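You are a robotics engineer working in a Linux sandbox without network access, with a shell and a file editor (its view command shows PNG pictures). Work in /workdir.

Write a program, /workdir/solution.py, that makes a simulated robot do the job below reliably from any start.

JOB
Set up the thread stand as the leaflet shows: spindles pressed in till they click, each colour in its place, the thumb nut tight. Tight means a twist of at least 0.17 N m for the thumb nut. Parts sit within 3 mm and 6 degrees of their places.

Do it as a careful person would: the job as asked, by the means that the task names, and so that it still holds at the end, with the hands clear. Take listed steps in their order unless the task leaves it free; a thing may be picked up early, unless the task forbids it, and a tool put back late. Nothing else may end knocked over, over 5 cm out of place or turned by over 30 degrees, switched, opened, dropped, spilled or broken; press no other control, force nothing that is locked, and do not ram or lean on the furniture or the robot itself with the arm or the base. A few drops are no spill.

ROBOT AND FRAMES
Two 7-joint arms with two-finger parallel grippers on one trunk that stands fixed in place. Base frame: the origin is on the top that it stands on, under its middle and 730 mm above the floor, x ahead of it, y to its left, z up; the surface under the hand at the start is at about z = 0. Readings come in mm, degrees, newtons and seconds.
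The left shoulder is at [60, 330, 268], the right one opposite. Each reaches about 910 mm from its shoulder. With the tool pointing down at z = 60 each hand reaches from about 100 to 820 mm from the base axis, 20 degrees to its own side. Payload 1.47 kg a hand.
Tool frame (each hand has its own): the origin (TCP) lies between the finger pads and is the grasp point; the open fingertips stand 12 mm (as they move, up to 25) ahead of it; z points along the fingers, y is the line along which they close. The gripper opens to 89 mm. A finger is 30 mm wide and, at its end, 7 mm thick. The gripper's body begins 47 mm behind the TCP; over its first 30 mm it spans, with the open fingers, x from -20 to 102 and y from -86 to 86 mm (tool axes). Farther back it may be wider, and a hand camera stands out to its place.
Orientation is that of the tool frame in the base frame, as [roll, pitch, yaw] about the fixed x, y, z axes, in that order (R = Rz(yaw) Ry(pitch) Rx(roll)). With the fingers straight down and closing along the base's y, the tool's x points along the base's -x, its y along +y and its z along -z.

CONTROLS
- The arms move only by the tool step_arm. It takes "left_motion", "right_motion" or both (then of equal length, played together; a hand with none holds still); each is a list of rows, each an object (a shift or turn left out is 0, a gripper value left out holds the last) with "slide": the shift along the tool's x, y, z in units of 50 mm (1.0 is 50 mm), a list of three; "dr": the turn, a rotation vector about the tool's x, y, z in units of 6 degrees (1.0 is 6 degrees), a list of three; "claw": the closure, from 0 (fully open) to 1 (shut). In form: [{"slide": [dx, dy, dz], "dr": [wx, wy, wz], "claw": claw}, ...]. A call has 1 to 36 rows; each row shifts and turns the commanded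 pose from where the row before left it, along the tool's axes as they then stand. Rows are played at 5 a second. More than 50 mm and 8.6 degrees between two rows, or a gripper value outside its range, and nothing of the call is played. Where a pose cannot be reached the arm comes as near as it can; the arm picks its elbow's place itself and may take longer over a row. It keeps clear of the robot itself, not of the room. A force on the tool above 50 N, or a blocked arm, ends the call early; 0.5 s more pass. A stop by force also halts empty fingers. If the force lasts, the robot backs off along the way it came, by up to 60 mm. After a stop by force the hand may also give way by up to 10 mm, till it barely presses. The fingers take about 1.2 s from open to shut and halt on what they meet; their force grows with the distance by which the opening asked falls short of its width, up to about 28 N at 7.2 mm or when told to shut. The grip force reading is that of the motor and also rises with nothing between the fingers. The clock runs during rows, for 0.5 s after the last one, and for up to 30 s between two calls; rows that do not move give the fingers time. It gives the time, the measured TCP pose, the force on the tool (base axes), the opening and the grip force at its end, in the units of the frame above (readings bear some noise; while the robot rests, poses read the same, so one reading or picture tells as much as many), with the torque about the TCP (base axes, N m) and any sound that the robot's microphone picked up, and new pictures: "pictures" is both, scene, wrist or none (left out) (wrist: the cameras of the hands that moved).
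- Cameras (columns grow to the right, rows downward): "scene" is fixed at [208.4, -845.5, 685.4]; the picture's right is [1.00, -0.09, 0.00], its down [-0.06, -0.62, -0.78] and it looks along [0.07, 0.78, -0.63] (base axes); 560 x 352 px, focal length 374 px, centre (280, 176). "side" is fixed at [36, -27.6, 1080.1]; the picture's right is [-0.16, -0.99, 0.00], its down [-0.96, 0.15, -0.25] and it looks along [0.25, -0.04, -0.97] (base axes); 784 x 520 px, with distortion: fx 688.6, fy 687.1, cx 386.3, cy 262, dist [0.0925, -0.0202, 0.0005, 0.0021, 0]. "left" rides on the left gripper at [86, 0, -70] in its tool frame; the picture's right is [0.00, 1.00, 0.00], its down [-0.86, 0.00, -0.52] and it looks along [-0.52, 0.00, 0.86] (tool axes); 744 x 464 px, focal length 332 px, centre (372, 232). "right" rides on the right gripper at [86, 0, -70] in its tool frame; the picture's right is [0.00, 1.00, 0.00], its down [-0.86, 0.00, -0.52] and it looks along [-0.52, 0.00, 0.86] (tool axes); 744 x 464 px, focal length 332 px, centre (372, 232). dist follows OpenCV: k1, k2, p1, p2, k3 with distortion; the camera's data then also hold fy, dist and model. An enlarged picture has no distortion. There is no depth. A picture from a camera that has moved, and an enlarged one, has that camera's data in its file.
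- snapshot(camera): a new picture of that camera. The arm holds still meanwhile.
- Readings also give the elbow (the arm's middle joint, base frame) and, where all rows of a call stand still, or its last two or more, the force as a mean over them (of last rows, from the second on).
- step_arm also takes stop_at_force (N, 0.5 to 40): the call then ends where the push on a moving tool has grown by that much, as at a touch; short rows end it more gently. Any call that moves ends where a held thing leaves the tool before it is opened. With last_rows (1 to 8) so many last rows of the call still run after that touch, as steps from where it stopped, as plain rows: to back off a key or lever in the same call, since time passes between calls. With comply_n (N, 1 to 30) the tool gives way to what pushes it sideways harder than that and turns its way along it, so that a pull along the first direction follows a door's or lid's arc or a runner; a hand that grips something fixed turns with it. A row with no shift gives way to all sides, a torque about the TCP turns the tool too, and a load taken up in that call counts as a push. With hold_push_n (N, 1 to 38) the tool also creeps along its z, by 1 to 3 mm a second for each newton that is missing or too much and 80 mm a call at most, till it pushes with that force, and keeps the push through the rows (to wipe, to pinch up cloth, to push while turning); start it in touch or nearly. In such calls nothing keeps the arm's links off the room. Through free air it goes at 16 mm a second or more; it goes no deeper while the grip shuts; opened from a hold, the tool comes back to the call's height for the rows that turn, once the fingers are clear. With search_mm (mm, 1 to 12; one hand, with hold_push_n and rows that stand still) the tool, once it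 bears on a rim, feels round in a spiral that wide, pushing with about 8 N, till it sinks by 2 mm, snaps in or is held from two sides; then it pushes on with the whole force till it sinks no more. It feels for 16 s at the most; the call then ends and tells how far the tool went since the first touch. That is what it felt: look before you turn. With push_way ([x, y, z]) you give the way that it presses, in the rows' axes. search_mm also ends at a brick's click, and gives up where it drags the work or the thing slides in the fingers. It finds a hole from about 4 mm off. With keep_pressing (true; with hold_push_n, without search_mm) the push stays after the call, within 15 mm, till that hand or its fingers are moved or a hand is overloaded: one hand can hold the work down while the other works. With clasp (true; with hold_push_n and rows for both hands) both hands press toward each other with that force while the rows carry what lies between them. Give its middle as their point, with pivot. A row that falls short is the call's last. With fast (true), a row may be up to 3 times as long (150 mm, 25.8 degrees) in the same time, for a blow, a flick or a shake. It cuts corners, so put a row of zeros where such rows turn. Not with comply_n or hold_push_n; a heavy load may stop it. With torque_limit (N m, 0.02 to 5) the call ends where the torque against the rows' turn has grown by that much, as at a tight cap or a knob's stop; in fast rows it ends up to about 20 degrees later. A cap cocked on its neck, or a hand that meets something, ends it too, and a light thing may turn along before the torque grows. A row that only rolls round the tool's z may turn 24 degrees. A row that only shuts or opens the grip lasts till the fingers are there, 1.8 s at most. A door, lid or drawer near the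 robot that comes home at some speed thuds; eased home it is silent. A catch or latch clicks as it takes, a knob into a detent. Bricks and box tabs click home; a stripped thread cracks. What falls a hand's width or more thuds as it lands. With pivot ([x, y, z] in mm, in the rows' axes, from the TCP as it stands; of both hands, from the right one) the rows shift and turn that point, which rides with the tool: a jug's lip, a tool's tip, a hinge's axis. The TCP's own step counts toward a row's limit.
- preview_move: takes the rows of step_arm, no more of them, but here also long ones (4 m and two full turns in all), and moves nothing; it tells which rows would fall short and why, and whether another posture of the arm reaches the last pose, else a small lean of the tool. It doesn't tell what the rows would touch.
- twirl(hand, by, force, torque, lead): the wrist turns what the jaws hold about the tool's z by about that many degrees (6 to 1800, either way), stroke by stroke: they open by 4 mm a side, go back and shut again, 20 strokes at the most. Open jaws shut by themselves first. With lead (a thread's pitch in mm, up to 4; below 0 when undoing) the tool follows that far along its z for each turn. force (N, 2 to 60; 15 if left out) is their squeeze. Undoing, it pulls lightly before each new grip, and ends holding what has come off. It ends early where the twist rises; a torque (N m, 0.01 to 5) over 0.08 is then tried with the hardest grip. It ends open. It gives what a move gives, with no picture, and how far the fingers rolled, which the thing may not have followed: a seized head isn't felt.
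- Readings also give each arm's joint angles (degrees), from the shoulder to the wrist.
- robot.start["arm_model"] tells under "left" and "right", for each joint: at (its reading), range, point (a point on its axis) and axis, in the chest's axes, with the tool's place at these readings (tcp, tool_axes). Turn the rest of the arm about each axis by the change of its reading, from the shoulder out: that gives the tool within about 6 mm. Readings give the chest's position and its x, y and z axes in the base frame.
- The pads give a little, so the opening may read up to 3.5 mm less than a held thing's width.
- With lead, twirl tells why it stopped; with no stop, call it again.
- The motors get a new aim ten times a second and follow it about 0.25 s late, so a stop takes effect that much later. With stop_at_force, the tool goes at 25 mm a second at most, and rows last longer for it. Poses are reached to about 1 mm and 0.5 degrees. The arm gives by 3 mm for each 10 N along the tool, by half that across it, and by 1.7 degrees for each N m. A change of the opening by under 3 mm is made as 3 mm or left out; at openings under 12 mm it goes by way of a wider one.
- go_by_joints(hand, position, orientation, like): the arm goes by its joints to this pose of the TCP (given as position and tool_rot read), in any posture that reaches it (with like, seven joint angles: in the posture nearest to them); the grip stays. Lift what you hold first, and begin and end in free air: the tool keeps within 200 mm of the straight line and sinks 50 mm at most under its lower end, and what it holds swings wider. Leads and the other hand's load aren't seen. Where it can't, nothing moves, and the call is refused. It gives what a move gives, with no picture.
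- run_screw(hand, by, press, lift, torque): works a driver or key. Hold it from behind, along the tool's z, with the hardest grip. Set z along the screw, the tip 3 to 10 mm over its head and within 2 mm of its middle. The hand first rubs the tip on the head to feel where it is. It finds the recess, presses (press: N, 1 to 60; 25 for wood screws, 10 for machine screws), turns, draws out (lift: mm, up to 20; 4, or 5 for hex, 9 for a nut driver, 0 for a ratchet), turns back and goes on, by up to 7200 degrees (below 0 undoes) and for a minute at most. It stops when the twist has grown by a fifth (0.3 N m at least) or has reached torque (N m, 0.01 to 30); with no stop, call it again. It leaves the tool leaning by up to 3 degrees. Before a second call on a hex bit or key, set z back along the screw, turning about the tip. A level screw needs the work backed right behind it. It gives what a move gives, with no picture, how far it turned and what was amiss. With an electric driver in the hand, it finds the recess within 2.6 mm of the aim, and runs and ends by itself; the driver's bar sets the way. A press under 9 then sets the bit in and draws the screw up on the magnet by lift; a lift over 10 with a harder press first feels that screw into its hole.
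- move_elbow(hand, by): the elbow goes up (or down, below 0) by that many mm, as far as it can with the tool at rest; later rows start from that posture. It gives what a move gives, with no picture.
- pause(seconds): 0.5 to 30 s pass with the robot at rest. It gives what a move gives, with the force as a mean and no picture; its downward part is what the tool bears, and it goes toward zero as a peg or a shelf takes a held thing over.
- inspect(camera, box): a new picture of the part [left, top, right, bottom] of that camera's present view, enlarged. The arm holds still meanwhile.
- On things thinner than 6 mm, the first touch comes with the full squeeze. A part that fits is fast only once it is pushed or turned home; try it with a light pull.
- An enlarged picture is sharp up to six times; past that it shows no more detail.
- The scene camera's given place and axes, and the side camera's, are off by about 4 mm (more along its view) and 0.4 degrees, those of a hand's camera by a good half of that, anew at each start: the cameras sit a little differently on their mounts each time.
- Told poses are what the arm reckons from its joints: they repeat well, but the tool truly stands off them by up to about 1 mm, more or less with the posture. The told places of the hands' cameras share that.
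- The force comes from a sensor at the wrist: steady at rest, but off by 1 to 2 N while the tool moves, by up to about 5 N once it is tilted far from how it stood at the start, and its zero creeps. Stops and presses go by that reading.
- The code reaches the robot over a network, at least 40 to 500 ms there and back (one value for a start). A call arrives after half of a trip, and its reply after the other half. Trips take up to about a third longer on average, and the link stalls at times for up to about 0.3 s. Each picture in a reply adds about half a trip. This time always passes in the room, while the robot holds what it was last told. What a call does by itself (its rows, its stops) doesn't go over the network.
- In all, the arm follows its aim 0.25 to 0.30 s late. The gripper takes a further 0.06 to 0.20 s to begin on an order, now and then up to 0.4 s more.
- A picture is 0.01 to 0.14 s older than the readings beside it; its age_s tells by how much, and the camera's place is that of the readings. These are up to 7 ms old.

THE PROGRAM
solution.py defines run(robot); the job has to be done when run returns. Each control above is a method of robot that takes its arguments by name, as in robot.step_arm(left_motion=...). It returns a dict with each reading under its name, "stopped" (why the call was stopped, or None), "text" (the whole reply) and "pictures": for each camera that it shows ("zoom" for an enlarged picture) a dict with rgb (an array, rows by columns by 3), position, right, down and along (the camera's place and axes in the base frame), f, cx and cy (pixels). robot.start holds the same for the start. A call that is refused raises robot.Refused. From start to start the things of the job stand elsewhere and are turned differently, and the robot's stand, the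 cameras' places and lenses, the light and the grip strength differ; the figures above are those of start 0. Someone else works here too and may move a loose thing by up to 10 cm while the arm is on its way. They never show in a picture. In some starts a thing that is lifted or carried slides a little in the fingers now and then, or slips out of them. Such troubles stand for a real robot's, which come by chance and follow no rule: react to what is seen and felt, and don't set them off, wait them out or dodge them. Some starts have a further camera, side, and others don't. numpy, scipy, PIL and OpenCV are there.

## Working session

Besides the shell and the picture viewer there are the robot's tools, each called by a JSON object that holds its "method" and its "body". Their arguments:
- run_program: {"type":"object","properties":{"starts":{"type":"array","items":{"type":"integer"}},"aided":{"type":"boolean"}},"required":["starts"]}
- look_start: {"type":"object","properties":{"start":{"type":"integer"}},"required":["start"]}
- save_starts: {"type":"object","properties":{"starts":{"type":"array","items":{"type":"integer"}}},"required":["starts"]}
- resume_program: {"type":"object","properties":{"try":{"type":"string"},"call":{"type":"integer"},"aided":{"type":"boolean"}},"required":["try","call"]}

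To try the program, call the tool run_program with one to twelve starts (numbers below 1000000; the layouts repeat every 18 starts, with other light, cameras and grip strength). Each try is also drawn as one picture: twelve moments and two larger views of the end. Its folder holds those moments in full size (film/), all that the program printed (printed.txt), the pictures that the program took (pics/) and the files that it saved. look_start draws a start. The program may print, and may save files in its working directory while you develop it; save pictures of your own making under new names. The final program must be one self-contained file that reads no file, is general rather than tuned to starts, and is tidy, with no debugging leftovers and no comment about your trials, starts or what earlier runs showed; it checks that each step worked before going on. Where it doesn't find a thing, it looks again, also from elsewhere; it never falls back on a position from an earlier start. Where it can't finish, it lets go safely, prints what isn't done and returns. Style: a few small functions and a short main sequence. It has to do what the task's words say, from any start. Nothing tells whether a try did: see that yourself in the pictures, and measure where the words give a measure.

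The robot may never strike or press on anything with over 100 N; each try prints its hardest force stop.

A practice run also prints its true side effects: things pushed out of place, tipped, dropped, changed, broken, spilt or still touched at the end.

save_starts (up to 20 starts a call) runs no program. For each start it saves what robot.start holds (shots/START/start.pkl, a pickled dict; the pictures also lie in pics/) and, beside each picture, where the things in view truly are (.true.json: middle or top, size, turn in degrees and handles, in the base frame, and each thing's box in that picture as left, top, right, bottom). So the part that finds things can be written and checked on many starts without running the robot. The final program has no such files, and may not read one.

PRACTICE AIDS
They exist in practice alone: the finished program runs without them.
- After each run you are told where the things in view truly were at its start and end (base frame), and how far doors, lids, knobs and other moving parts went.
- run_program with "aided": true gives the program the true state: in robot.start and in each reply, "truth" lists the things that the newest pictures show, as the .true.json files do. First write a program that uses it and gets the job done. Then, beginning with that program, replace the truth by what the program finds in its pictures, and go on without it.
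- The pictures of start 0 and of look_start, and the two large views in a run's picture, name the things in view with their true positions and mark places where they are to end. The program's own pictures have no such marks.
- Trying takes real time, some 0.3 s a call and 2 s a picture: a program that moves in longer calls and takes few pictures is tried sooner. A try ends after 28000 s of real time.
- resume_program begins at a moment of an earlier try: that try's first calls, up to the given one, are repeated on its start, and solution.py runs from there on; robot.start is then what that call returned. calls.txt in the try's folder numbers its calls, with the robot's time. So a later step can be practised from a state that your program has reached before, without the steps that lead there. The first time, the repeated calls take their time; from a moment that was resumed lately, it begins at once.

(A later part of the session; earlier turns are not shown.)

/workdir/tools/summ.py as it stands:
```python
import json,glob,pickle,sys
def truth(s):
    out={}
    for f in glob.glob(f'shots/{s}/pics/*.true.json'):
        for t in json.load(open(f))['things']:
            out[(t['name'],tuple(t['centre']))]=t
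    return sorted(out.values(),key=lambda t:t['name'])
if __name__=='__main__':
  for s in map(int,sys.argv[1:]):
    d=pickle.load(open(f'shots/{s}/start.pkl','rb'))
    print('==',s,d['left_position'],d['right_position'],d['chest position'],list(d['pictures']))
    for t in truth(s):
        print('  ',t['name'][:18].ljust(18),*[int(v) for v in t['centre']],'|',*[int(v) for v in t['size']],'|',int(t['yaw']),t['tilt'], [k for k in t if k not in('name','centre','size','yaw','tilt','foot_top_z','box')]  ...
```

View /workdir/view/side0.png

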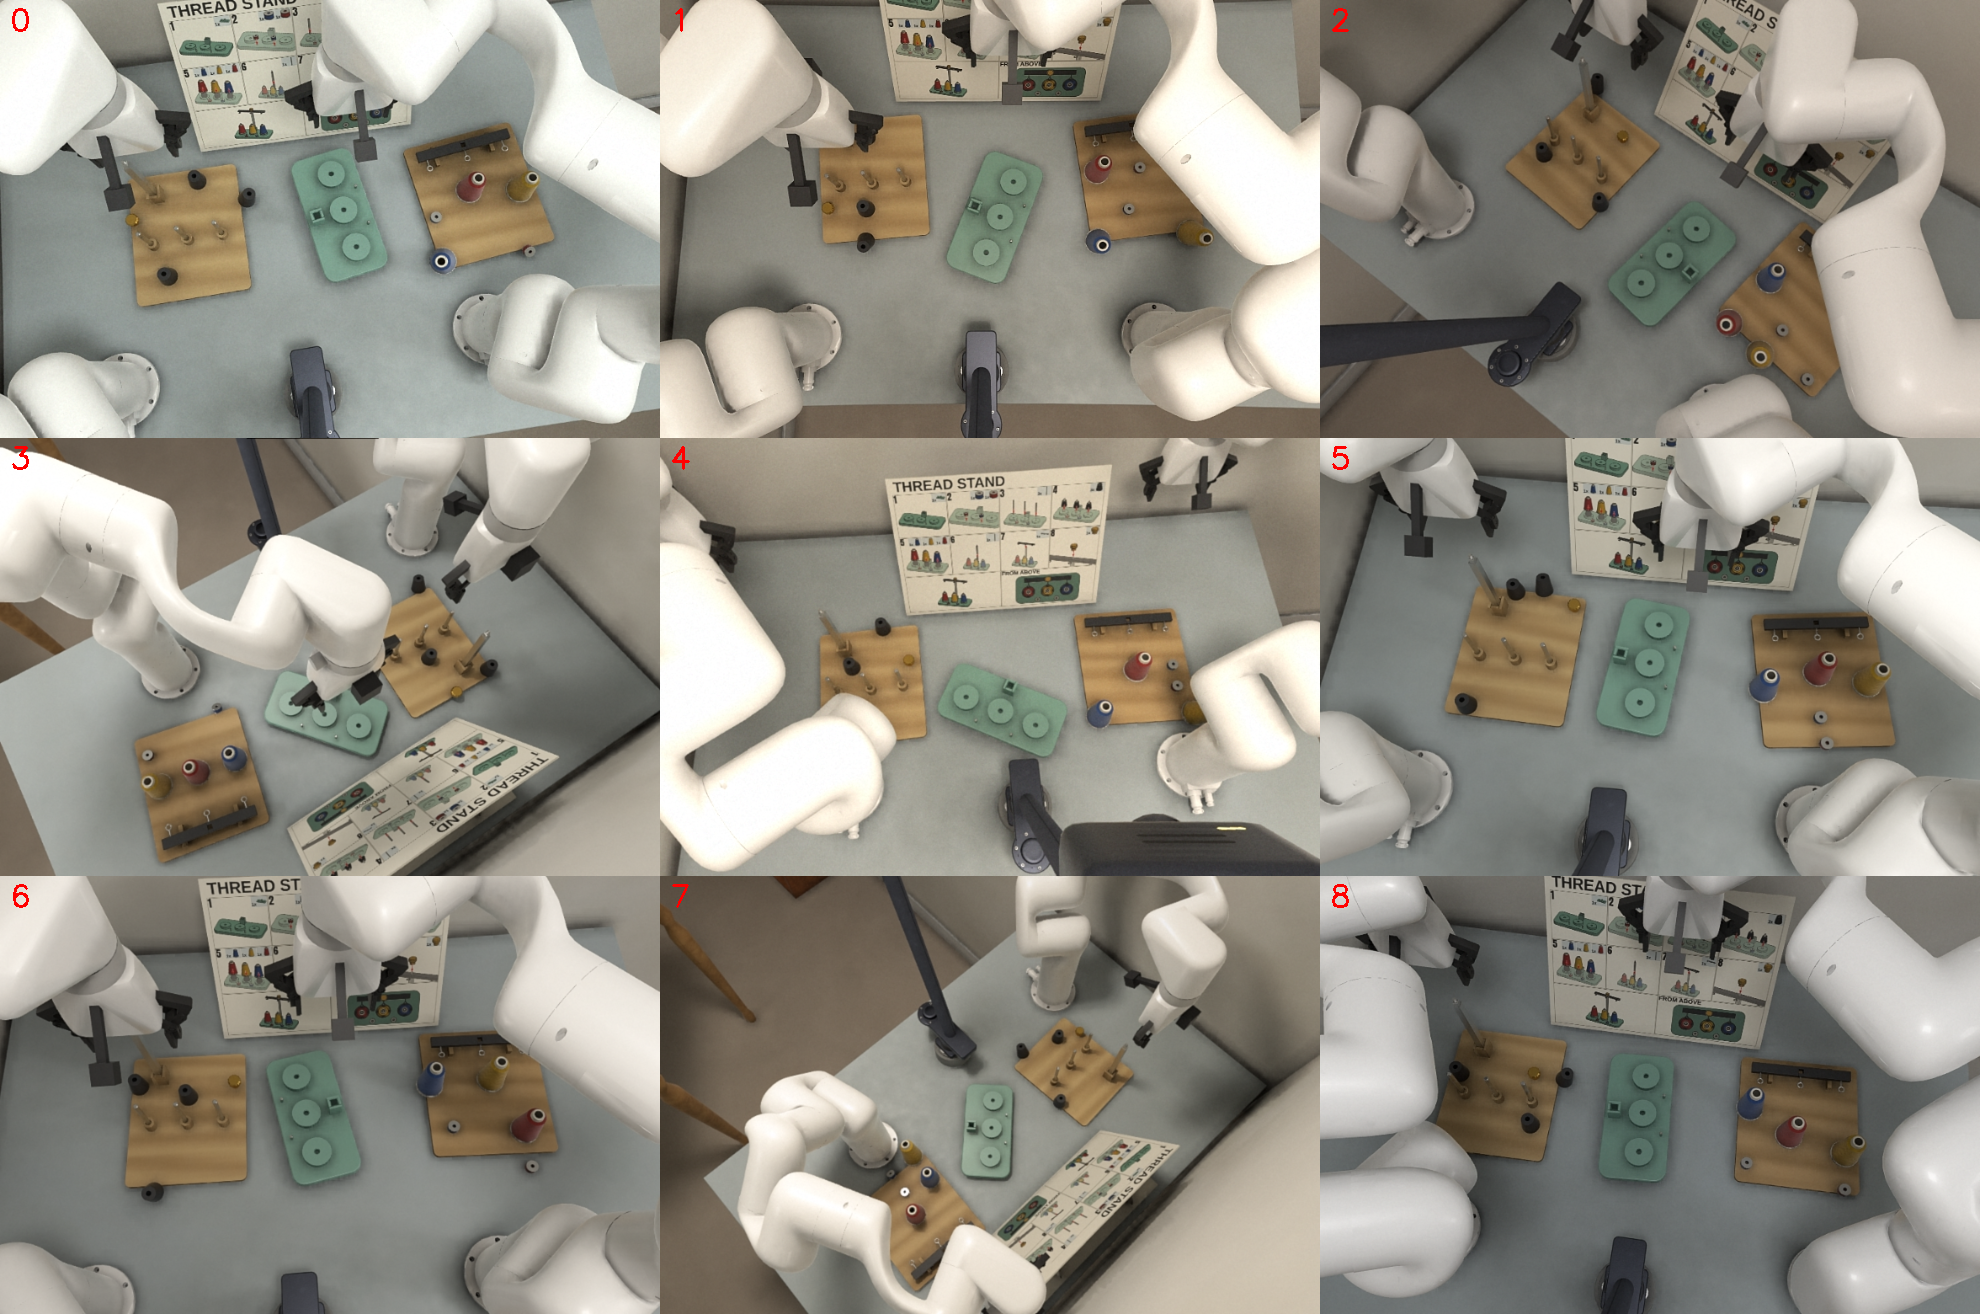

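View /workdir/view/side1.png

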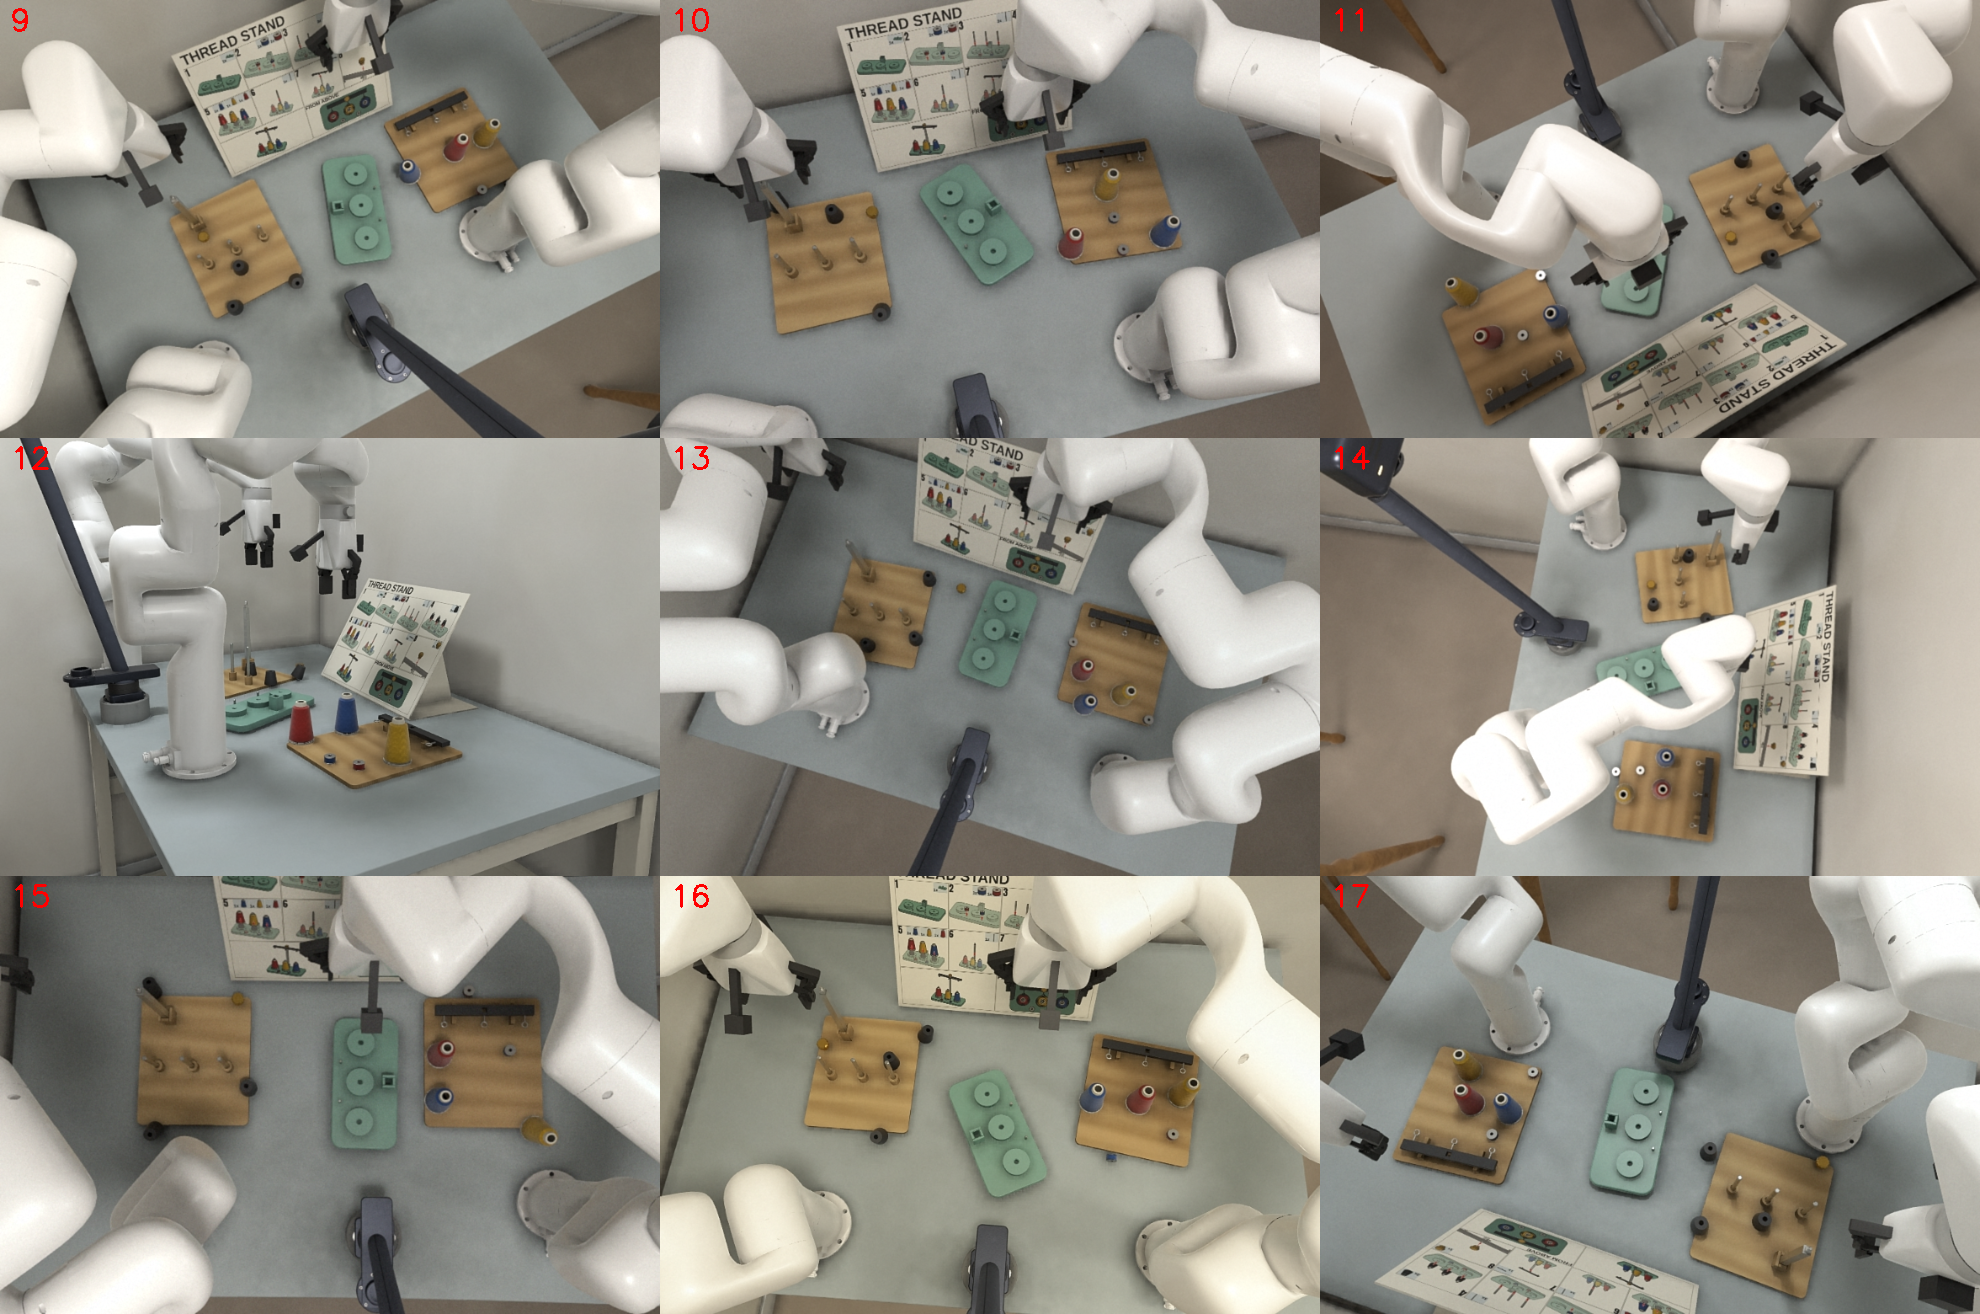

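```bash
cd /workdir && python3 - <<'E'
import sys; sys.path.insert(0,'tools')
from summ import *
ab={'blue bobbin':'bb','red bobbin':'rb','blue thread cone':'BC','red thread cone':'RC','yellow thread cone':'YC','cone holder':'H','leaflet':'L','mast':'M','spindle':'S','thread guide bar':'BAR','thread stand base':'BASE','thumb nut':'N','parts board':'PB'}
for s in range(7,18):
    d=pickle.load(open(f'shots/{s}/start.pkl','rb'))
    print('==',s,d['left_position'],d['right_position'],d['left_joint angles'],d['right_joint angles'])
    print('; '.join(f"{ab[t['name']]} {t['centre'][0]:.0f},{t['centre'][1]:.0f},{t['centre'][2]:.0f}"+(f" y{t['yaw']:.0f}" if ab[t['name']] in('BASE','BAR','M','L') else '')+(f" T{t['tilt']}" if t['tilt'] else '') for t in truth(s)))
E
cat > solution.py <<'E'
import numpy as np
from scipy.spatial.transform import Rotation as Rot
def run(robot):
    r=robot.inspect(camera='side',box=[265,25,545,215])
    r=robot.inspect(camera='side',box=[265,50,410,150])
    r=robot.inspect(camera='side',box=[395,45,540,145])
    r=robot.inspect(camera='side',box=[395,120,540,220])
    r=robot.inspect(camera='side',box=[275,120,420,220])
    print(r['text'])
    print({k:(v if k!='rgb' else v.shape) for k,v in r['pictures']['zoom'].items()})
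    print(r.get('truth'))
    print([a for a in dir(robot) if not a.startswith('_')])
E
```

```text
== 7 [377.2, 268.2, 314.6] [549.5, -330.5, 314.6] [36.6, -32.8, -19.3, 130.7, -10.5, 80.8, -158.1] [104.8, -35.6, -81.9, 98.3, -35.3, 87.9, -153.7]
bb 154,-347,10 T29; BC 228,-283,47; H 135,131,22 T20; H 174,232,25; H 308,101,25; M 345,252,107 y-86; PB 269,197,21; rb 212,-350,14; RC 271,-366,47; S 249,261,58; S 254,196,58; S 258,131,58; BAR 370,-371,25 y-93; BASE 234,-90,25 y134; N 203,286,19; YC 147,-276,44 T14
== 8 [407.7, 344.2, 282.7] [462.5, -20.3, 345.2] [-55.6, -36.3, 41.7, 131.1, 23.5, 78.7, 155.0] [27.4, 6.1, 10.9, 90.5, -1.2, 83.5, -141.6]
bb 246,-185,14; BC 355,-183,47; H 351,375,25; H 267,220,25; H 368,171,21 T18; L 580,15,133 y-90; M 405,340,107 y-90; rb 222,-357,14; RC 311,-258,47; S 310,355,58; S 310,290,58; S 310,225,58; BAR 425,-272,25 y-89; BASE 311,24,25 y3; N 366,232,19; YC 290,-359,47
== 9 [398.1, 235.7, 274.7] [433.1, -165.2, 294.4] [36.4, -26.0, -17.6, 133.0, -8.0, 72.1, -157.0] [82.7, -23.0, -49.9, 119.7, -18.0, 76.4, -140.3]
bb 137,-434,6; BC 259,-235,44 T16; H 158,235,25; H 230,191,25; H 147,96,21 T18; L 530,-85,133 y-90; M 361,235,107 y-88; rb 152,-367,14; RC 260,-360,47; S 266,247,58; S 268,182,58; S 270,117,58; BAR 360,-360,25 y-90; BASE 239,-95,25 y-18; N 326,235,19; YC 260,-438,47
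== 10 [405.9, 222.3, 274.7] [419.9, -194.3, 262.5] [26.3, -22.7, -7.7, 131.3, -3.1, 71.1, -159.9] [78.2, -28.4, -48.6, 128.2, -22.0, 72.8, -140.0]
bb 313,-352,14; BC 254,-431,47; H 234,127,22 T24; H 454,181,25; H 507,283,22 T22; M 450,258,107 y-91; PB 369,209,21; rb 244,-346,14; RC 275,-251,47; S 355,274,58; S 354,209,58; S 353,144,58; BAR 443,-371,25 y-95; BASE 371,-85,25 y-160; N 438,107,19; YC 375,-357,47
== 11 [388.8, 252.0, 288.6] [376.3, -108.5, 350.6] [30.8, -28.6, -14.2, 132.9, -6.8, 75.0, -159.8] [56.4, -18.8, -17.6, 114.8, -5.6, 83.2, -139.7]
bb 340,-356,14; BC 340,-279,47; H 228,250,25; H 450,180,25; H 367,246,25; M 418,257,107 y-96; PB 333,215,21; rb 246,-272,14; RC 312,-415,47; S 325,281,58; S 318,217,58; S 311,152,58; BAR 424,-382,25 y-91; BASE 307,-67,25 y141; N 371,129,19; YC 198,-425,44 T15
== 12 [372.7, 119.8, 319.4] [420.8, -192.6, 273.6] [45.9, -20.2, -10.0, 121.8, -3.5, 78.2, -142.8] [77.8, -28.1, -47.7, 126.5, -21.2, 74.4, -140.4]
bb 256,-449,14; BC 361,-333,47; H 471,93,22 T26; H 373,65,25; H 362,175,25; L 624,-123,133 y-92; M 376,226,107 y-72; rb 285,-497,14; RC 259,-334,47; S 281,211,58; S 301,149,58; S 321,88,58; BAR 442,-425,25 y-86; BASE 266,-128,25 y-156; N 513,174,11; YC 362,-503,47
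== 13 [445.1, 446.2, 269.3] [462.0, -24.1, 329.7] [-40.2, -15.5, 21.1, 125.0, 5.8, 69.5, 158.2] [27.6, 5.2, 10.3, 94.1, -0.9, 80.8, -142.0]
bb 213,-359,14; BC 205,-213,47; H 194,313,25; H 241,210,25; H 393,226,25; L 567,83,133 y-93; M 359,368,107 y-84; rb 341,-151,14; RC 280,-188,47; S 263,373,58; S 269,309,58; S 276,244,58; BAR 410,-260,25 y-90; BASE 313,26,25 y176; N 394,144,11; YC 251,-290,47
== 14 [411.7, 211.0, 278.2] [378.8, -99.3, 289.3] [51.3, -23.7, -27.8, 128.9, -11.3, 72.6, -151.0] [48.0, -16.7, -10.7, 123.7, -3.2, 72.8, -141.2]
bb 189,-333,6; BC 310,-282,47; H 377,99,22 T21; H 227,122,25; H 306,275,25; L 580,-75,133 y-89; M 368,269,107 y-76; rb 250,-322,14; RC 310,-360,47; S 272,260,58; S 288,197,58; S 304,134,58; BAR 410,-360,25 y-90; BASE 230,-69,25 y-156; N 214,176,19; YC 218,-384,47
== 15 [364.6, 527.0, 363.3] [390.2, 34.7, 361.0] [-51.4, -22.8, 14.4, 116.3, 5.5, 85.9, 141.9] [44.0, 3.1, 4.1, 91.5, -0.2, 85.4, -132.0]
bb 346,-259,14; BC 250,-124,47; H 271,236,25; H 462,423,22 T21; H 185,411,21 T18; L 580,65,133 y-90; M 405,390,107 y-90; rb 464,-186,6; RC 337,-128,47; S 310,405,58; S 310,340,58; S 310,275,58; BAR 410,-210,25 y-90; BASE 282,14,25 y179; N 441,258,19; YC 188,-303,44 T16
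== 16 [366.1, 355.6, 328.4] [388.9, -49.9, 364.5] [61.2, -52.1, -40.8, 128.4, -31.2, 95.0, -149.8] [35.4, -8.8, 4.5, 104.1, 0.7, 84.6, -140.1]
bb 232,-223,10 T90; BC 346,-181,47; H 399,237,25; H 235,240,21 T18; H 468,170,21 T17; M 455,340,107 y-90; PB 375,290,21; rb 288,-341,14; RC 350,-276,47; S 360,355,58; S 360,290,58; S 360,225,58; BAR 449,-290,25 y-98; BASE 267,6,25 y27; N 424,382,19; YC 373,-360,47
== 17 [357.7, 367.7, 358.1] [433.4, -329.7, 356.9] [-47.3, -39.9, 26.2, 125.5, 16.3, 91.2, 153.8] [79.8, -44.5, -51.8, 113.3, -33.8, 96.9, -146.9]
bb 298,-283,14; BC 245,-270,47; H 196,125,17; H 293,252,25; H 336,148,25; M 351,299,107 y-91; PB 270,251,21; rb 151,-260,14; RC 252,-348,47; S 256,316,58; S 255,251,58; S 254,186,58; BAR 351,-340,25 y-85; BASE 199,-28,25 y-173; N 151,332,19; YC 186,-384,47
```

{"method": "run_program", "body": {"starts": [4], "aided": true}}

```text
start 4: the program ran to its end; ended at 3 s after 5 calls; force stops 0; side effects: none; picture: runs/002_start4/film.png
truly, at the start (base frame, mm): thread stand base middle [196.0, 25.0, 25.0], turned -117.0 degrees; cone holder middle [161.0, 356.0, 25.0], turned 23.0 degrees; red thread cone middle [260.0, -260.0, 47.0], turned -90.0 degrees; cone holder middle [395.0, 267.0, 25.0], turned 144.0 degrees; yellow thread cone middle [155.0, -367.0, 45.0], turned -2.0 degrees; cone holder middle [309.0, 332.0, 25.0], turned 167.0 degrees; blue thread cone middle [166.0, -168.0, 47.0], turned -30.0 degrees; red bobbin middle [219.0, -336.0, 14.0], turned -91.0 degrees; blue bobbin middle [266.0, -337.0, 14.0], turned 14.0 degrees; mast middle [348.0, 346.0, 107.0], turned -87.0 degrees; thread guide bar middle [360.0, -260.0, 25.0], turned -90.0 degrees; spindle middle [253.0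, 356.0, 58.0], turned -87.0 degrees; spindle middle [256.0, 291.0, 58.0], turned -87.0 degrees; spindle middle [259.0, 226.0, 58.0], turned -87.0 degrees; thumb nut middle [312.0, 212.0, 19.0], turned 9.0 degrees; parts board middle [275.0, -260.0, 10.0], turned -90.0 degrees
truly, at the end (base frame, mm): thread stand base middle [196.0, 25.0, 25.0], turned -117.0 degrees; cone holder middle [161.0, 356.0, 25.0], turned 23.0 degrees; red thread cone middle [260.0, -260.0, 47.0], turned -90.0 degrees; cone holder middle [395.0, 267.0, 25.0], turned 144.0 degrees; yellow thread cone middle [155.0, -367.0, 45.0], turned -2.0 degrees; cone holder middle [309.0, 332.0, 25.0], turned 167.0 degrees; blue thread cone middle [166.0, -168.0, 47.0], turned -30.0 degrees; red bobbin middle [219.0, -336.0, 14.0], turned -91.0 degrees; blue bobbin middle [266.0, -337.0, 14.0], turned 14.0 degrees; mast middle [348.0, 346.0, 107.0], turned -87.0 degrees; thread guide bar middle [360.0, -260.0, 25.0], turned -90.0 degrees; spindle middle [253.0, 356.0, 58.0], turned -87.0 degrees; spindle middle [256.0, 291.0, 58.0], turned -87.0 degrees; spindle middle [259.0, 226.0, 58.0], turned -87.0 degrees; thumb nut middle [312.0, 212.0, 19.0], turned 9.0 degrees; parts board middle [275.0, -260.0, 10.0], turned -90.0 degrees
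 of its own
{'position': array([-109.4,   84.6, 1067.3]), 'right': array([-0.0718, -0.9974,  0.    ]), 'down': array([-0.9271,  0.0668, -0.3687]), 'along': array([ 0.3678, -0.0265, -0.9295]), 'f': 3321.7, 'cx': 594.2, 'cy': 739.7, 'age_s': 0.026, 'rgb': (521, 784, 3)}
[{'name': 'thread stand base', 'centre': [196.0, 25.0, 25.0], 'size': [250.0, 124.0, 50.0], 'yaw': -117.0, 'tilt': 0, 'foot_top_z': [0.0, 50.0]}, {'name': 'cone holder', 'centre': [161.0, 356.0, 25.0], 'size': [34.0, 32.0, 34.0], 'yaw': 23.0, 'tilt': 0, 'foot_top_z': [8.0, 42.0]}, {'name': 'red thread cone', 'centre': [260.0, -260.0, 47.0], 'size': [50.0, 50.0, 78.0], 'yaw': -90.0, 'tilt': 0, 'foot_top_z': [8.0, 86.0]}, {'name': 'cone holder', 'centre': [395.0, 267.0, 25.0], 'size': [34.0, 32.0, 34.0], 'yaw': 144.0, 'tilt': 0, 'foot_top_z': [8.0, 42.0]}, {'name': 'yellow thread cone', 'centre': [155.0, -367.0, 45.0], 'size': [50.0, 50.0, 78.0], 'yaw': -2.0, 'tilt': 17, 'foot_top_z': [-3.0, 92.0]}, {'name': 'cone holder', 'centre': [309.0, 332.0, 25.0], 'size': [34.0, 32.0, 34.0], 'yaw': 167.0, 'tilt': 0, 'foot_top_z': [8.0, 42.0]}, {'name': 'blue thread cone', 'centre': [166.0, -168.0, 47.0], 'size': [50.0, 50.0, 78.0], 'yaw': -30.0, 'tilt': 0, 'foot_top_z': [8.0, 86.0]}, {'name': 'red bobbin', 'centre': [219.0, -336.0, 14.0], 'size': [21.0, 21.0, 12.0], 'yaw': -91.0, 'tilt': 0, 'foot_top_z': [8.0, 20.0]}, {'name': 'blue bobbin', 'centre': [266.0, -337.0, 14.0], 'size': [21.0, 21.0, 12.0], 'yaw': 14.0, 'tilt': 0, 'foot_top_z': [8.0, 20.0]}, {'name': 'mast', 'centre': [348.0, 346.0, 107.0], 'size': [12.0, 12.0, 198.0], 'yaw': -87.0, 'tilt': 0, 'foot_top_z': [8.0, 206.0]}, {'name': 'thread guide bar', 'centre': [360.0, -260.0, 25.0], 'size': [184.0, 43.0, 9.0], 'yaw': -90.0, 'tilt': 0, 'foot_top_z': [20.0, 29.0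]}, {'name': 'spindle', 'centre': [253.0, 356.0, 58.0], 'size': [8.0, 8.0, 100.0], 'yaw': -87.0, 'tilt': 0, 'foot_top_z': [8.0, 108.0]}, {'name': 'spindle', 'centre': [256.0, 291.0, 58.0], 'size': [8.0, 8.0, 100.0], 'yaw': -87.0, 'tilt': 0, 'foot_top_z': [8.0, 108.0]}, {'name': 'spindle', 'centre': [259.0, 226.0, 58.0], 'size': [8.0, 8.0, 100.0], 'yaw': -87.0, 'tilt': 0, 'foot_top_z': [8.0, 108.0]}, {'name': 'thumb nut', 'centre': [312.0, 212.0, 19.0], 'size': [23.0, 23.0, 21.0], 'yaw': 9.0, 'tilt': 0, 'foot_top_z': [8.0, 29.0]}, {'name': 'parts board', 'centre': [275.0, -260.0, 10.0], 'size': [220.0, 250.0, 20.0], 'yaw': -90.0, 'tilt': 0, 'foot_top_z': [0.0, 20.0]}]
['Refused', 'start']
```

```bash
cd /workdir && ls runs/002_start4 runs/002_start4/pics runs/002_start4/film; cat runs/002_start4/calls.txt; head -c 600 runs/002_start4/printed.txt; cat > tools/tile.py <<'E'
import sys,cv2,numpy as np
def tile(ims,cols,scale=1.0,labels=None):
    ims=[cv2.resize(i,None,fx=scale,fy=scale,interpolation=cv2.INTER_AREA if scale<1 else cv2.INTER_CUBIC) for i in ims]
    h=max(i.shape[0] for i in ims);w=max(i.shape[1] for i in ims)
    rows=(len(ims)+cols-1)//cols
    o=np.zeros((rows*h,cols*w,3),np.uint8)
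    for k,i in enumerate(ims):
        o[k//cols*h:k//cols*h+i.shape[0],k%cols*w:k%cols*w+i.shape[1]]=i
        if labels: cv2.putText(o,str(labels[k]),(k%cols*w+4,k//cols*h+16),0,0.5,(0,0,255),1,cv2.LINE_AA)
    return o
if __name__=='__main__':
    out,cols,scale=sys.argv[1],int(sys.argv[2]),float(sys.argv[3])
    fs=sys.argv[4:]
    cv2.imwrite(out,tile([cv2.imread(f) for f in fs],cols,scale,[f.split('/')[-1] for f in fs]))
E
python3 tools/tile.py view/a.png 2 1 $(ls runs/002_start4/pics/*zoom*.png | tail -4)
```

```text
runs/002_start4:
calls.txt
film
film.png
pics
printed.txt
solution.py

runs/002_start4/film:
00_0s.png
01_0s.png
02_0s.png
03_0s.png
04_0s.png
05_0s.png
06_3s.png
07_3s.png
08_3s.png
09_3s.png
10_3s.png
11_3s.png

runs/002_start4/pics:
000_left.json
000_left.png
000_right.json
000_right.png
000_scene.json
000_scene.png
000_side.json
000_side.png
001_zoom.json
001_zoom.png
002_zoom.json
002_zoom.png
003_zoom.json
003_zoom.png
004_zoom.json
004_zoom.png
005_zoom.json
005_zoom.png
1 0.3 s inspect
2 0.9 s inspect
3 1.5 s inspect
4 2.0 s inspect
5 2.6 s inspect
5.22 times; it has an f, cx and cy of its own
{'position': array([-109.4,   84.6, 1067.3]), 'right': array([-0.0718, -0.9974,  0.    ]), 'down': array([-0.9271,  0.0668, -0.3687]), 'along': array([ 0.3678, -0.0265, -0.9295]), 'f': 3321.7, 'cx': 594.2, 'cy': 739.7, 'age_s': 0.026, 'rgb': (521, 784, 3)}
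[{'name': 'thread stand base', 'centre': [196.0, 25.0, 25.0], 'size': [250.0, 124.0, 50.0], 'yaw': -117.0, 'tilt': 0, 'foot_top_z': [0.0, 50.0]}, {'name': 'cone holder', 'centre': [161.0, 356.0, 25.0], 'size': [34.0, 32.0, 34.0], 'yaw': 23.0, 'tilt': 0, 'foot_top_z': [8.0, 42.0]}, {'name': 'red t
```

View /workdir/view/a.png

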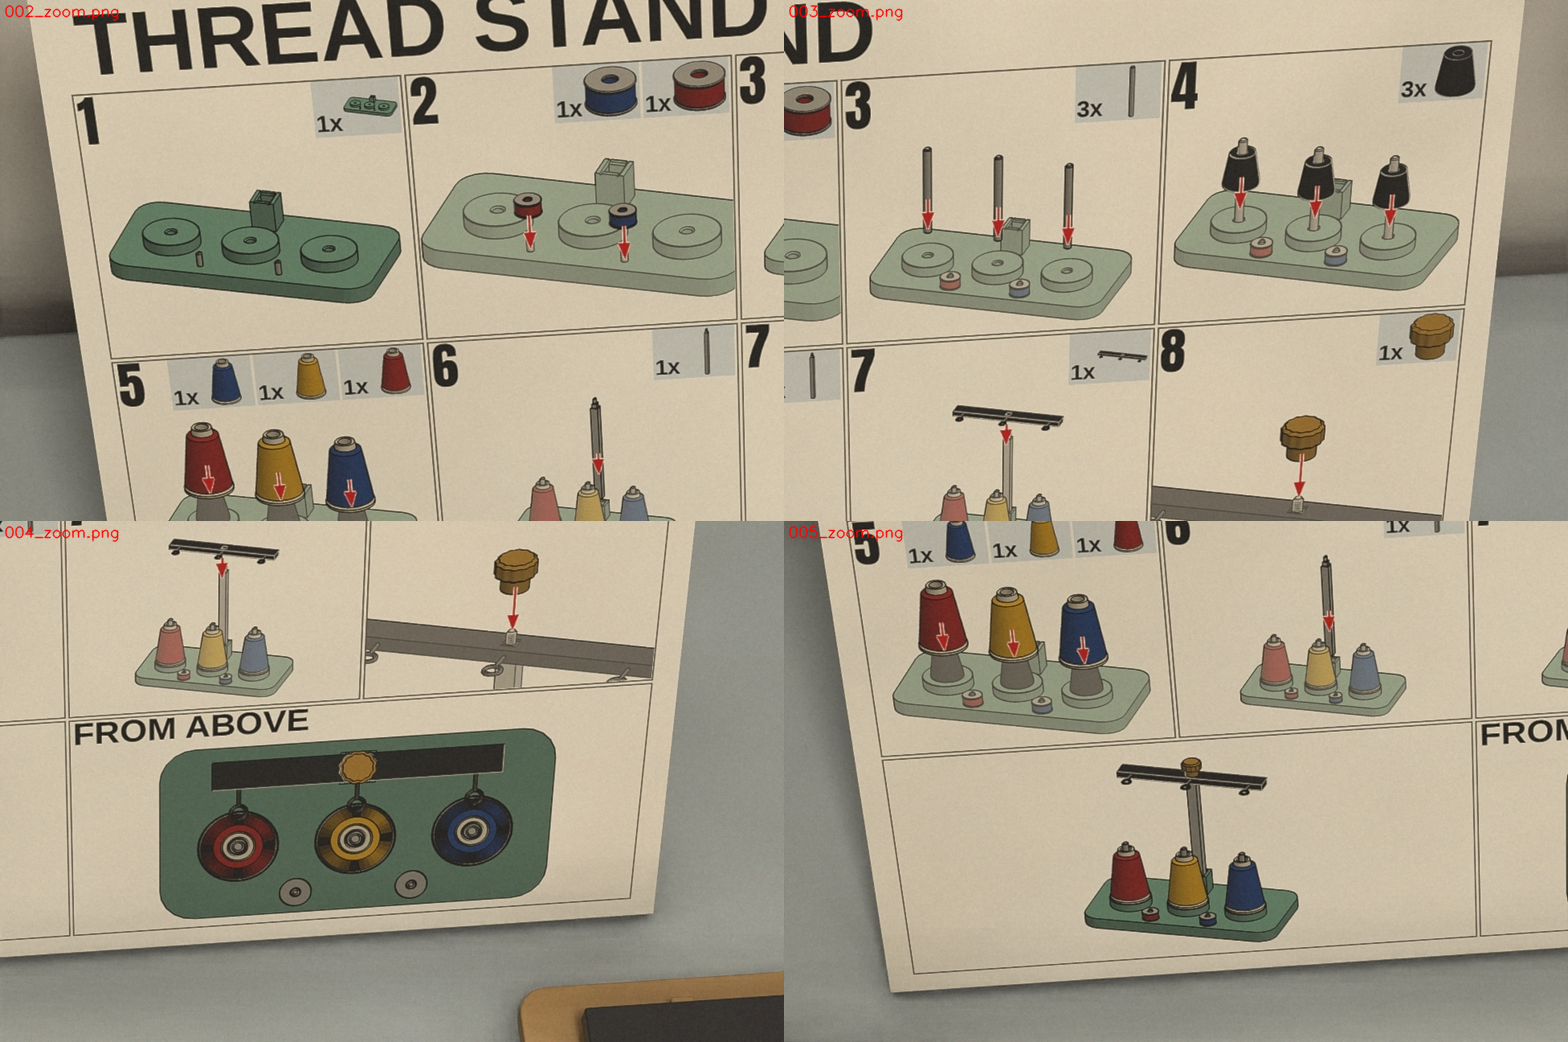

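```bash
cd /workdir && mkdir -p dev
cat > dev/lib0.py <<'E'
import numpy as np, cv2, pickle
from scipy.spatial.transform import Rotation as Rot
def rot(axis,deg): return Rot.from_rotvec(np.radians(deg)*np.array(axis,float)).as_matrix()
def down(az,pitch=0):
    "tool x toward azimuth az; pitch>0 leans the camera over the top (camera looks more straight down)"
    return rot([0,0,1],az)@np.diag([1.,-1,-1])@rot([0,1,0],pitch)
def wrap(a): return (a+180)%360-180
def project(c,P):
    d=np.asarray(P,float)-c['position']; z=d@c['along']
    return np.stack([c['cx']+c['f']*(d@c['right'])/z,c['cy']+c['f']*(d@c['down'])/z],-1)
class W:
    pass
class Arm:
    def __init__(s,robot,name):
        s.robot=robot;s.name=name;W.r=robot.start;W.log=[]
        s.sh=np.array([60,330 if name=='left' else -330.])
    @property
    def p(s): return np.array(W.r[s.name+'_position'])
    @property
    def R(s): return Rot.from_euler('xyz',W.r[s.name+'_tool_rot'],degrees=True).as_matrix()
    def g(s,k): return W.r[s.name+'_'+k]
    def step(s,rows,**k):
        W.r=s.robot.step_arm(**{s.name+'_motion':rows},**k)
        if W.r['stopped']: print('STOP',s.name,W.r['stopped'])
        return W.r
    def psi(s,p,R):
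        q=R@np.diag([1.,-1,-1]); qq=Rot.from_matrix(q).as_quat()
        az=np.degrees(2*np.arctan2(qq[2],qq[3]))
        a=np.degrees(np.arctan2(p[1]-s.sh[1],p[0]-s.sh[0]))
        return a,wrap(az-a),Rot.from_matrix(rot([0,0,1],-az)@q).as_rotvec()
    def go(s,p,R=None,v=45,**k):
        p=np.array(p,float);p0,R0=s.p,s.R
        if R is None:R=R0
        a0,s0,t0=s.psi(p0,R0);a1,s1,t1=s.psi(p,R)
        j7=s.g('joint angles')[6]*(1 if s.name=='left' else -1)
        s0=j7+wrap(s0-j7)
        y0,y1=a0+s0,a1+s1
        n=int(max(1,np.ceil(np.linalg.norm(p-p0)/v),np.ceil((abs(y1-y0)+np.degrees(np.linalg.norm(t1-t0)))/8.3)))
        rows=[];pp,RR=p0,R0
        for i in range(1,n+1):
            u=i/n;pn=p0+(p-p0)*u
            Rn=rot([0,0,1],y0+(y1-y0)*u)@Rot.from_rotvec(t0+(t1-t0)*u).as_matrix()@np.diag([1.,-1,-1])
            rows.append({'slide':(RR.T@(pn-pp)/50).tolist(),'dr':(Rot.from_matrix(RR.T@Rn).as_rotvec(degrees=True)/6).tolist()})
            pp,RR=pn,Rn
        for i in range(0,n,36):
            r=s.step(rows[i:i+36],**k)
            if r['stopped']:break
        e=np.degrees(Rot.from_matrix(s.R.T@R).magnitude())
        print(f"{W.r['time']:.0f}s",s.name,'go',p.round(1),'err',(s.p-p).round(1),round(e,1),'F',s.g('force'),'j',np.round(s.g('joint angles')).astype(int))
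        return r
    def claw(s,mm):
        r=s.step([{'claw':float(np.clip(1-mm/89,0,1))}]);print('claw',mm,s.g('opening'),s.g('grip_force'),s.g('force'));return r
    def view(s,P,az,pitch,dist):
        R=down(az,pitch);al=R@np.array([-0.5161,0,0.8565])
        s.go(np.array(P)-al*dist-R@np.array([85,0,-70.5]),R)
    def snap(s,tag=''):
        W.r2=s.robot.snapshot(camera=s.name);c=W.r2['pictures'][s.name];s.cam=c
        W.log.append(dict(c,tag=tag,arm=s.name,p=s.p,R=s.R,truth=W.r2.get('truth')));return c
    def zoom(s,P,k,tag='',cam=None):
        c=s.cam if cam is None else s.robot.start['pictures'][cam]
        h,w=c['rgb'].shape[:2]
        u,v=project(c,P);a,b=w/k/2,h/k/2
        u=np.clip(u,a,w-a);v=np.clip(v,b,h-b)
        r=s.robot.inspect(camera=cam or s.name,box=[int(round(x)) for x in(u-a,v-b,u+a,v+b)]);c=r['pictures']['zoom']
        W.log.append(dict(c,tag=tag,arm=s.name,p=s.p,R=s.R,truth=r.get('truth')));return c
def dump(): pickle.dump(W.log,open('log.pkl','wb'))
def tr(robot,name): return [t for t in robot.start['truth'] if t['name']==name]
E
cat > dev/e1.py <<'E'
def run(robot):
    L,R=Arm(robot,'left'),Arm(robot,'right')
    c=lambda n,i=0:np.array(tr(robot,n)[i]['centre'])
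    B=c('thread stand base')
    R.view(B,180,31,330);R.snap('base top');R.zoom(B,3,'base top')
    print(W.r['text']);print(W.r2['text'],W.r2.keys())
    R.view(B,90,0,260);R.snap('base');R.zoom(B,3,'base')
    R.view(B,-90,0,260);R.snap('base');R.zoom(B,3,'base')
    R.view([290,-350,10],-90,31,380);R.snap('rb top')
    for n,k in(('thread guide bar',3),('red bobbin',6),('blue thread cone',6)): R.zoom(c(n),k,n)
    R.view(c('thread guide bar'),150,0,260);R.snap('bar');R.zoom(c('thread guide bar'),3,'bar');R.zoom(c('red thread cone'),3,'cone')
    R.view(c('blue bobbin'),60,0,260);R.snap('bob');R.zoom(c('blue bobbin'),6,'bob');R.zoom(c('red bobbin'),6,'bob');R.zoom(c('yellow thread cone'),4,'cone')
    L.view([330,190,10],-90,31,400);L.snap('lb top')
    for n,i,k in(('thumb nut',0,6),('cone holder',0,6),('spindle',1,5),('mast',0,4)): L.zoom(c(n,i),k,n)
    L.view([330,220,60],-90,0,300);L.snap('lb')
    for n,i,k in(('thumb nut',0,6),('cone holder',1,6),('spindle',1,4),('mast',0,2)): L.zoom(c(n,i),k,n)
    M=c('mast')+[0,0,90]
    L.view(M,-90,-20,150);L.snap('mast');L.zoom(M,6,'mast top');L.zoom(c('spindle',0)+[0,0,40],6,'sp top')
    dump()
E
cat dev/lib0.py dev/e1.py > solution.py
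```

```text
(no output)
```

{"method": "run_program", "body": {"starts": [0], "aided": true}}

```text
start 0: the program ran to its end; ended at 39 s after 39 calls; force stops 0; side effects: none; picture: runs/003_start0/film.png
truly, at the start (base frame, mm): thread stand base middle [315.0, -98.0, 25.0], turned 9.0 degrees; cone holder middle [374.0, 68.0, 21.0], turned -92.0 degrees; red thread cone middle [321.0, -353.0, 47.0], turned 18.0 degrees; cone holder middle [424.0, 161.0, 25.0], turned 49.0 degrees; yellow thread cone middle [307.0, -447.0, 47.0], turned -84.0 degrees; cone holder middle [247.0, 234.0, 25.0], turned -112.0 degrees; blue thread cone middle [189.0, -266.0, 45.0], turned -175.0 degrees; red bobbin middle [188.0, -436.0, 11.0], turned 166.0 degrees; blue bobbin middle [278.0, -280.0, 14.0], turned 57.0 degrees; mast middle [405.0, 240.0, 107.0], turned -90.0 degrees; thread guide bar middle [397.0, -359.0, 25.0], turned -84.0 degrees; spindle middle [310.0, 255.0, 58.0], turned -90.0 degrees; spindle middle [310.0, 190.0, 58.0], turned -90.0 degrees; spindle middle [310.0, 125.0, 58.0], turned -90.0 degrees; thumb nut middle [362.0, 287.0, 19.0], turned -64.0 degrees; leaflet middle [577.0, -63.0, 133.0], turned -91.0 degrees
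truly, at the end (base frame, mm): thread stand base middle [315.0, -98.0, 25.0], turned 9.0 degrees; cone holder middle [374.0, 68.0, 21.0], turned -92.0 degrees; red thread cone middle [321.0, -353.0, 47.0], turned 18.0 degrees; cone holder middle [424.0, 161.0, 25.0], turned 49.0 degrees; yellow thread cone middle [307.0, -447.0, 47.0], turned -84.0 degrees; cone holder middle [247.0, 234.0, 25.0], turned -112.0 degrees; blue thread cone middle [189.0, -266.0, 45.0], turned -175.0 degrees; red bobbin middle [188.0, -436.0, 11.0], turned 166.0 degrees; blue bobbin middle [278.0, -280.0, 14.0], turned 57.0 degrees; mast middle [405.0, 240.0, 107.0], turned -90.0 degrees; thread guide bar middle [397.0, -359.0, 25.0], turned -84.0 degrees; spindle middle [310.0, 255.0, 58.0], turned -90.0 degrees; spindle middle [310.0, 190.0, 58.0], turned -90.0 degrees; spindle middle [310.0, 125.0, 58.0], turned -90.0 degrees; thumb nut middle [362.0, 287.0, 19.0], turned -64.0 degrees; parts board middle [313.0, -368.0, 10.0], turned -84.0 degrees
2s right go [351.1 -98.  250.8] err [ 0.2 -0.3 -0.1] 0.3 F [-0.1, -0.5, 0.2] j [  60    3  -32  110   16   95 -154]
time: 1.6
left_position: [351.8, 172.5, 367.9]
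left_tool_rot: [179.9, -0.1, -180.0]
left_force: [0.1, 0.1, 0.0]
left_wrist_torque: [-0.01, 0.01, 0.0]
left_opening: 88.8
left_grip_force: 0.0
left_joint angles: [60.0, -30.7, -22.5, 119.8, -11.3, 89.1, -139.4]
left_elbow: [23.0, 434.1, 545.1]
right_position: [351.3, -98.3, 250.7]
right_tool_rot: [-180.0, -31.0, 179.7]
right_force: [-0.1, -0.5, 0.2]
right_wrist_torque: [0.1, -0.02, -0.03]
right_opening: 88.8
right_grip_force: 0.1
right_joint angles: [59.7, 2.8, -31.7, 110.3, 15.6, 95.1, -154.4]
right_elbow: [114.0, -293.0, 557.9]
right joints allow a turn about the tool's z of: [330.0, -20.0]
chest position: [0.3, -0.3, 268.0]
chest axes: [[1.0, 0.0001, 0.0], [-0.0001, 1.0, 0.0], [0.0, 0.0, 1.0]]
taken dict_keys(['stopped', 'text', 'taken', 'truth', 'pictures'])
6s right go [315.  -48.8 177.2] err [-1.1 -0.2  0.5] 0.4 F [0.4, -0.7, 0.0] j [ 51 -14  -3 140  -1  54 -42]
12s right go [ 315.  -147.2  177.2] err [ 0.2 -0.   0.2] 0.2 F [0.6, -0.3, -0.1] j [ 20 -28  15 152   8  56 119]
14s right go [ 290.  -313.9  285.8] err [ 0.2 -0.4 -1.3] 0.4 F [0.1, 0.1, -0.5] j [ 12 -43  15 146 -18  89 114]
23s right go [ 354.4 -334.4  177.2] err [0.8 0.1 0.7] 0.2 F [0.4, -0.7, 0.7] j [ 79 -80 -59 149 -59  97 -98]
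27s right go [ 302.6 -237.4  166.2] err [ 0.2 -0.5 -0.6] 0.4 F [0.2, -0.4, -0.1] j [ 74 -59 -48 158 -42  75  -2]
STOP left stopped in row 11 (left hand): the arm was blocked; the commanded pose is now the measured one
31s left go [330.  226.  305.8] err [  9.2 -21.7  25.2] 38.7 F [-0.2, 0.1, -0.3] j [  46  -32  -26  127    4   87 -103]
35s left go [330.  150.2 246.4] err [1.  0.3 0.2] 0.2 F [-0.1, 0.2, 0.2] j [ 37 -30  -3 141  -2  68 -55]
38s left go [405.  227.3 254.1] err [-0.3 -0.1 -0.6] 0.1 F [-0.5, 0.2, -0.3] j [ 31 -15  -2 129 -19  77 -56]
```

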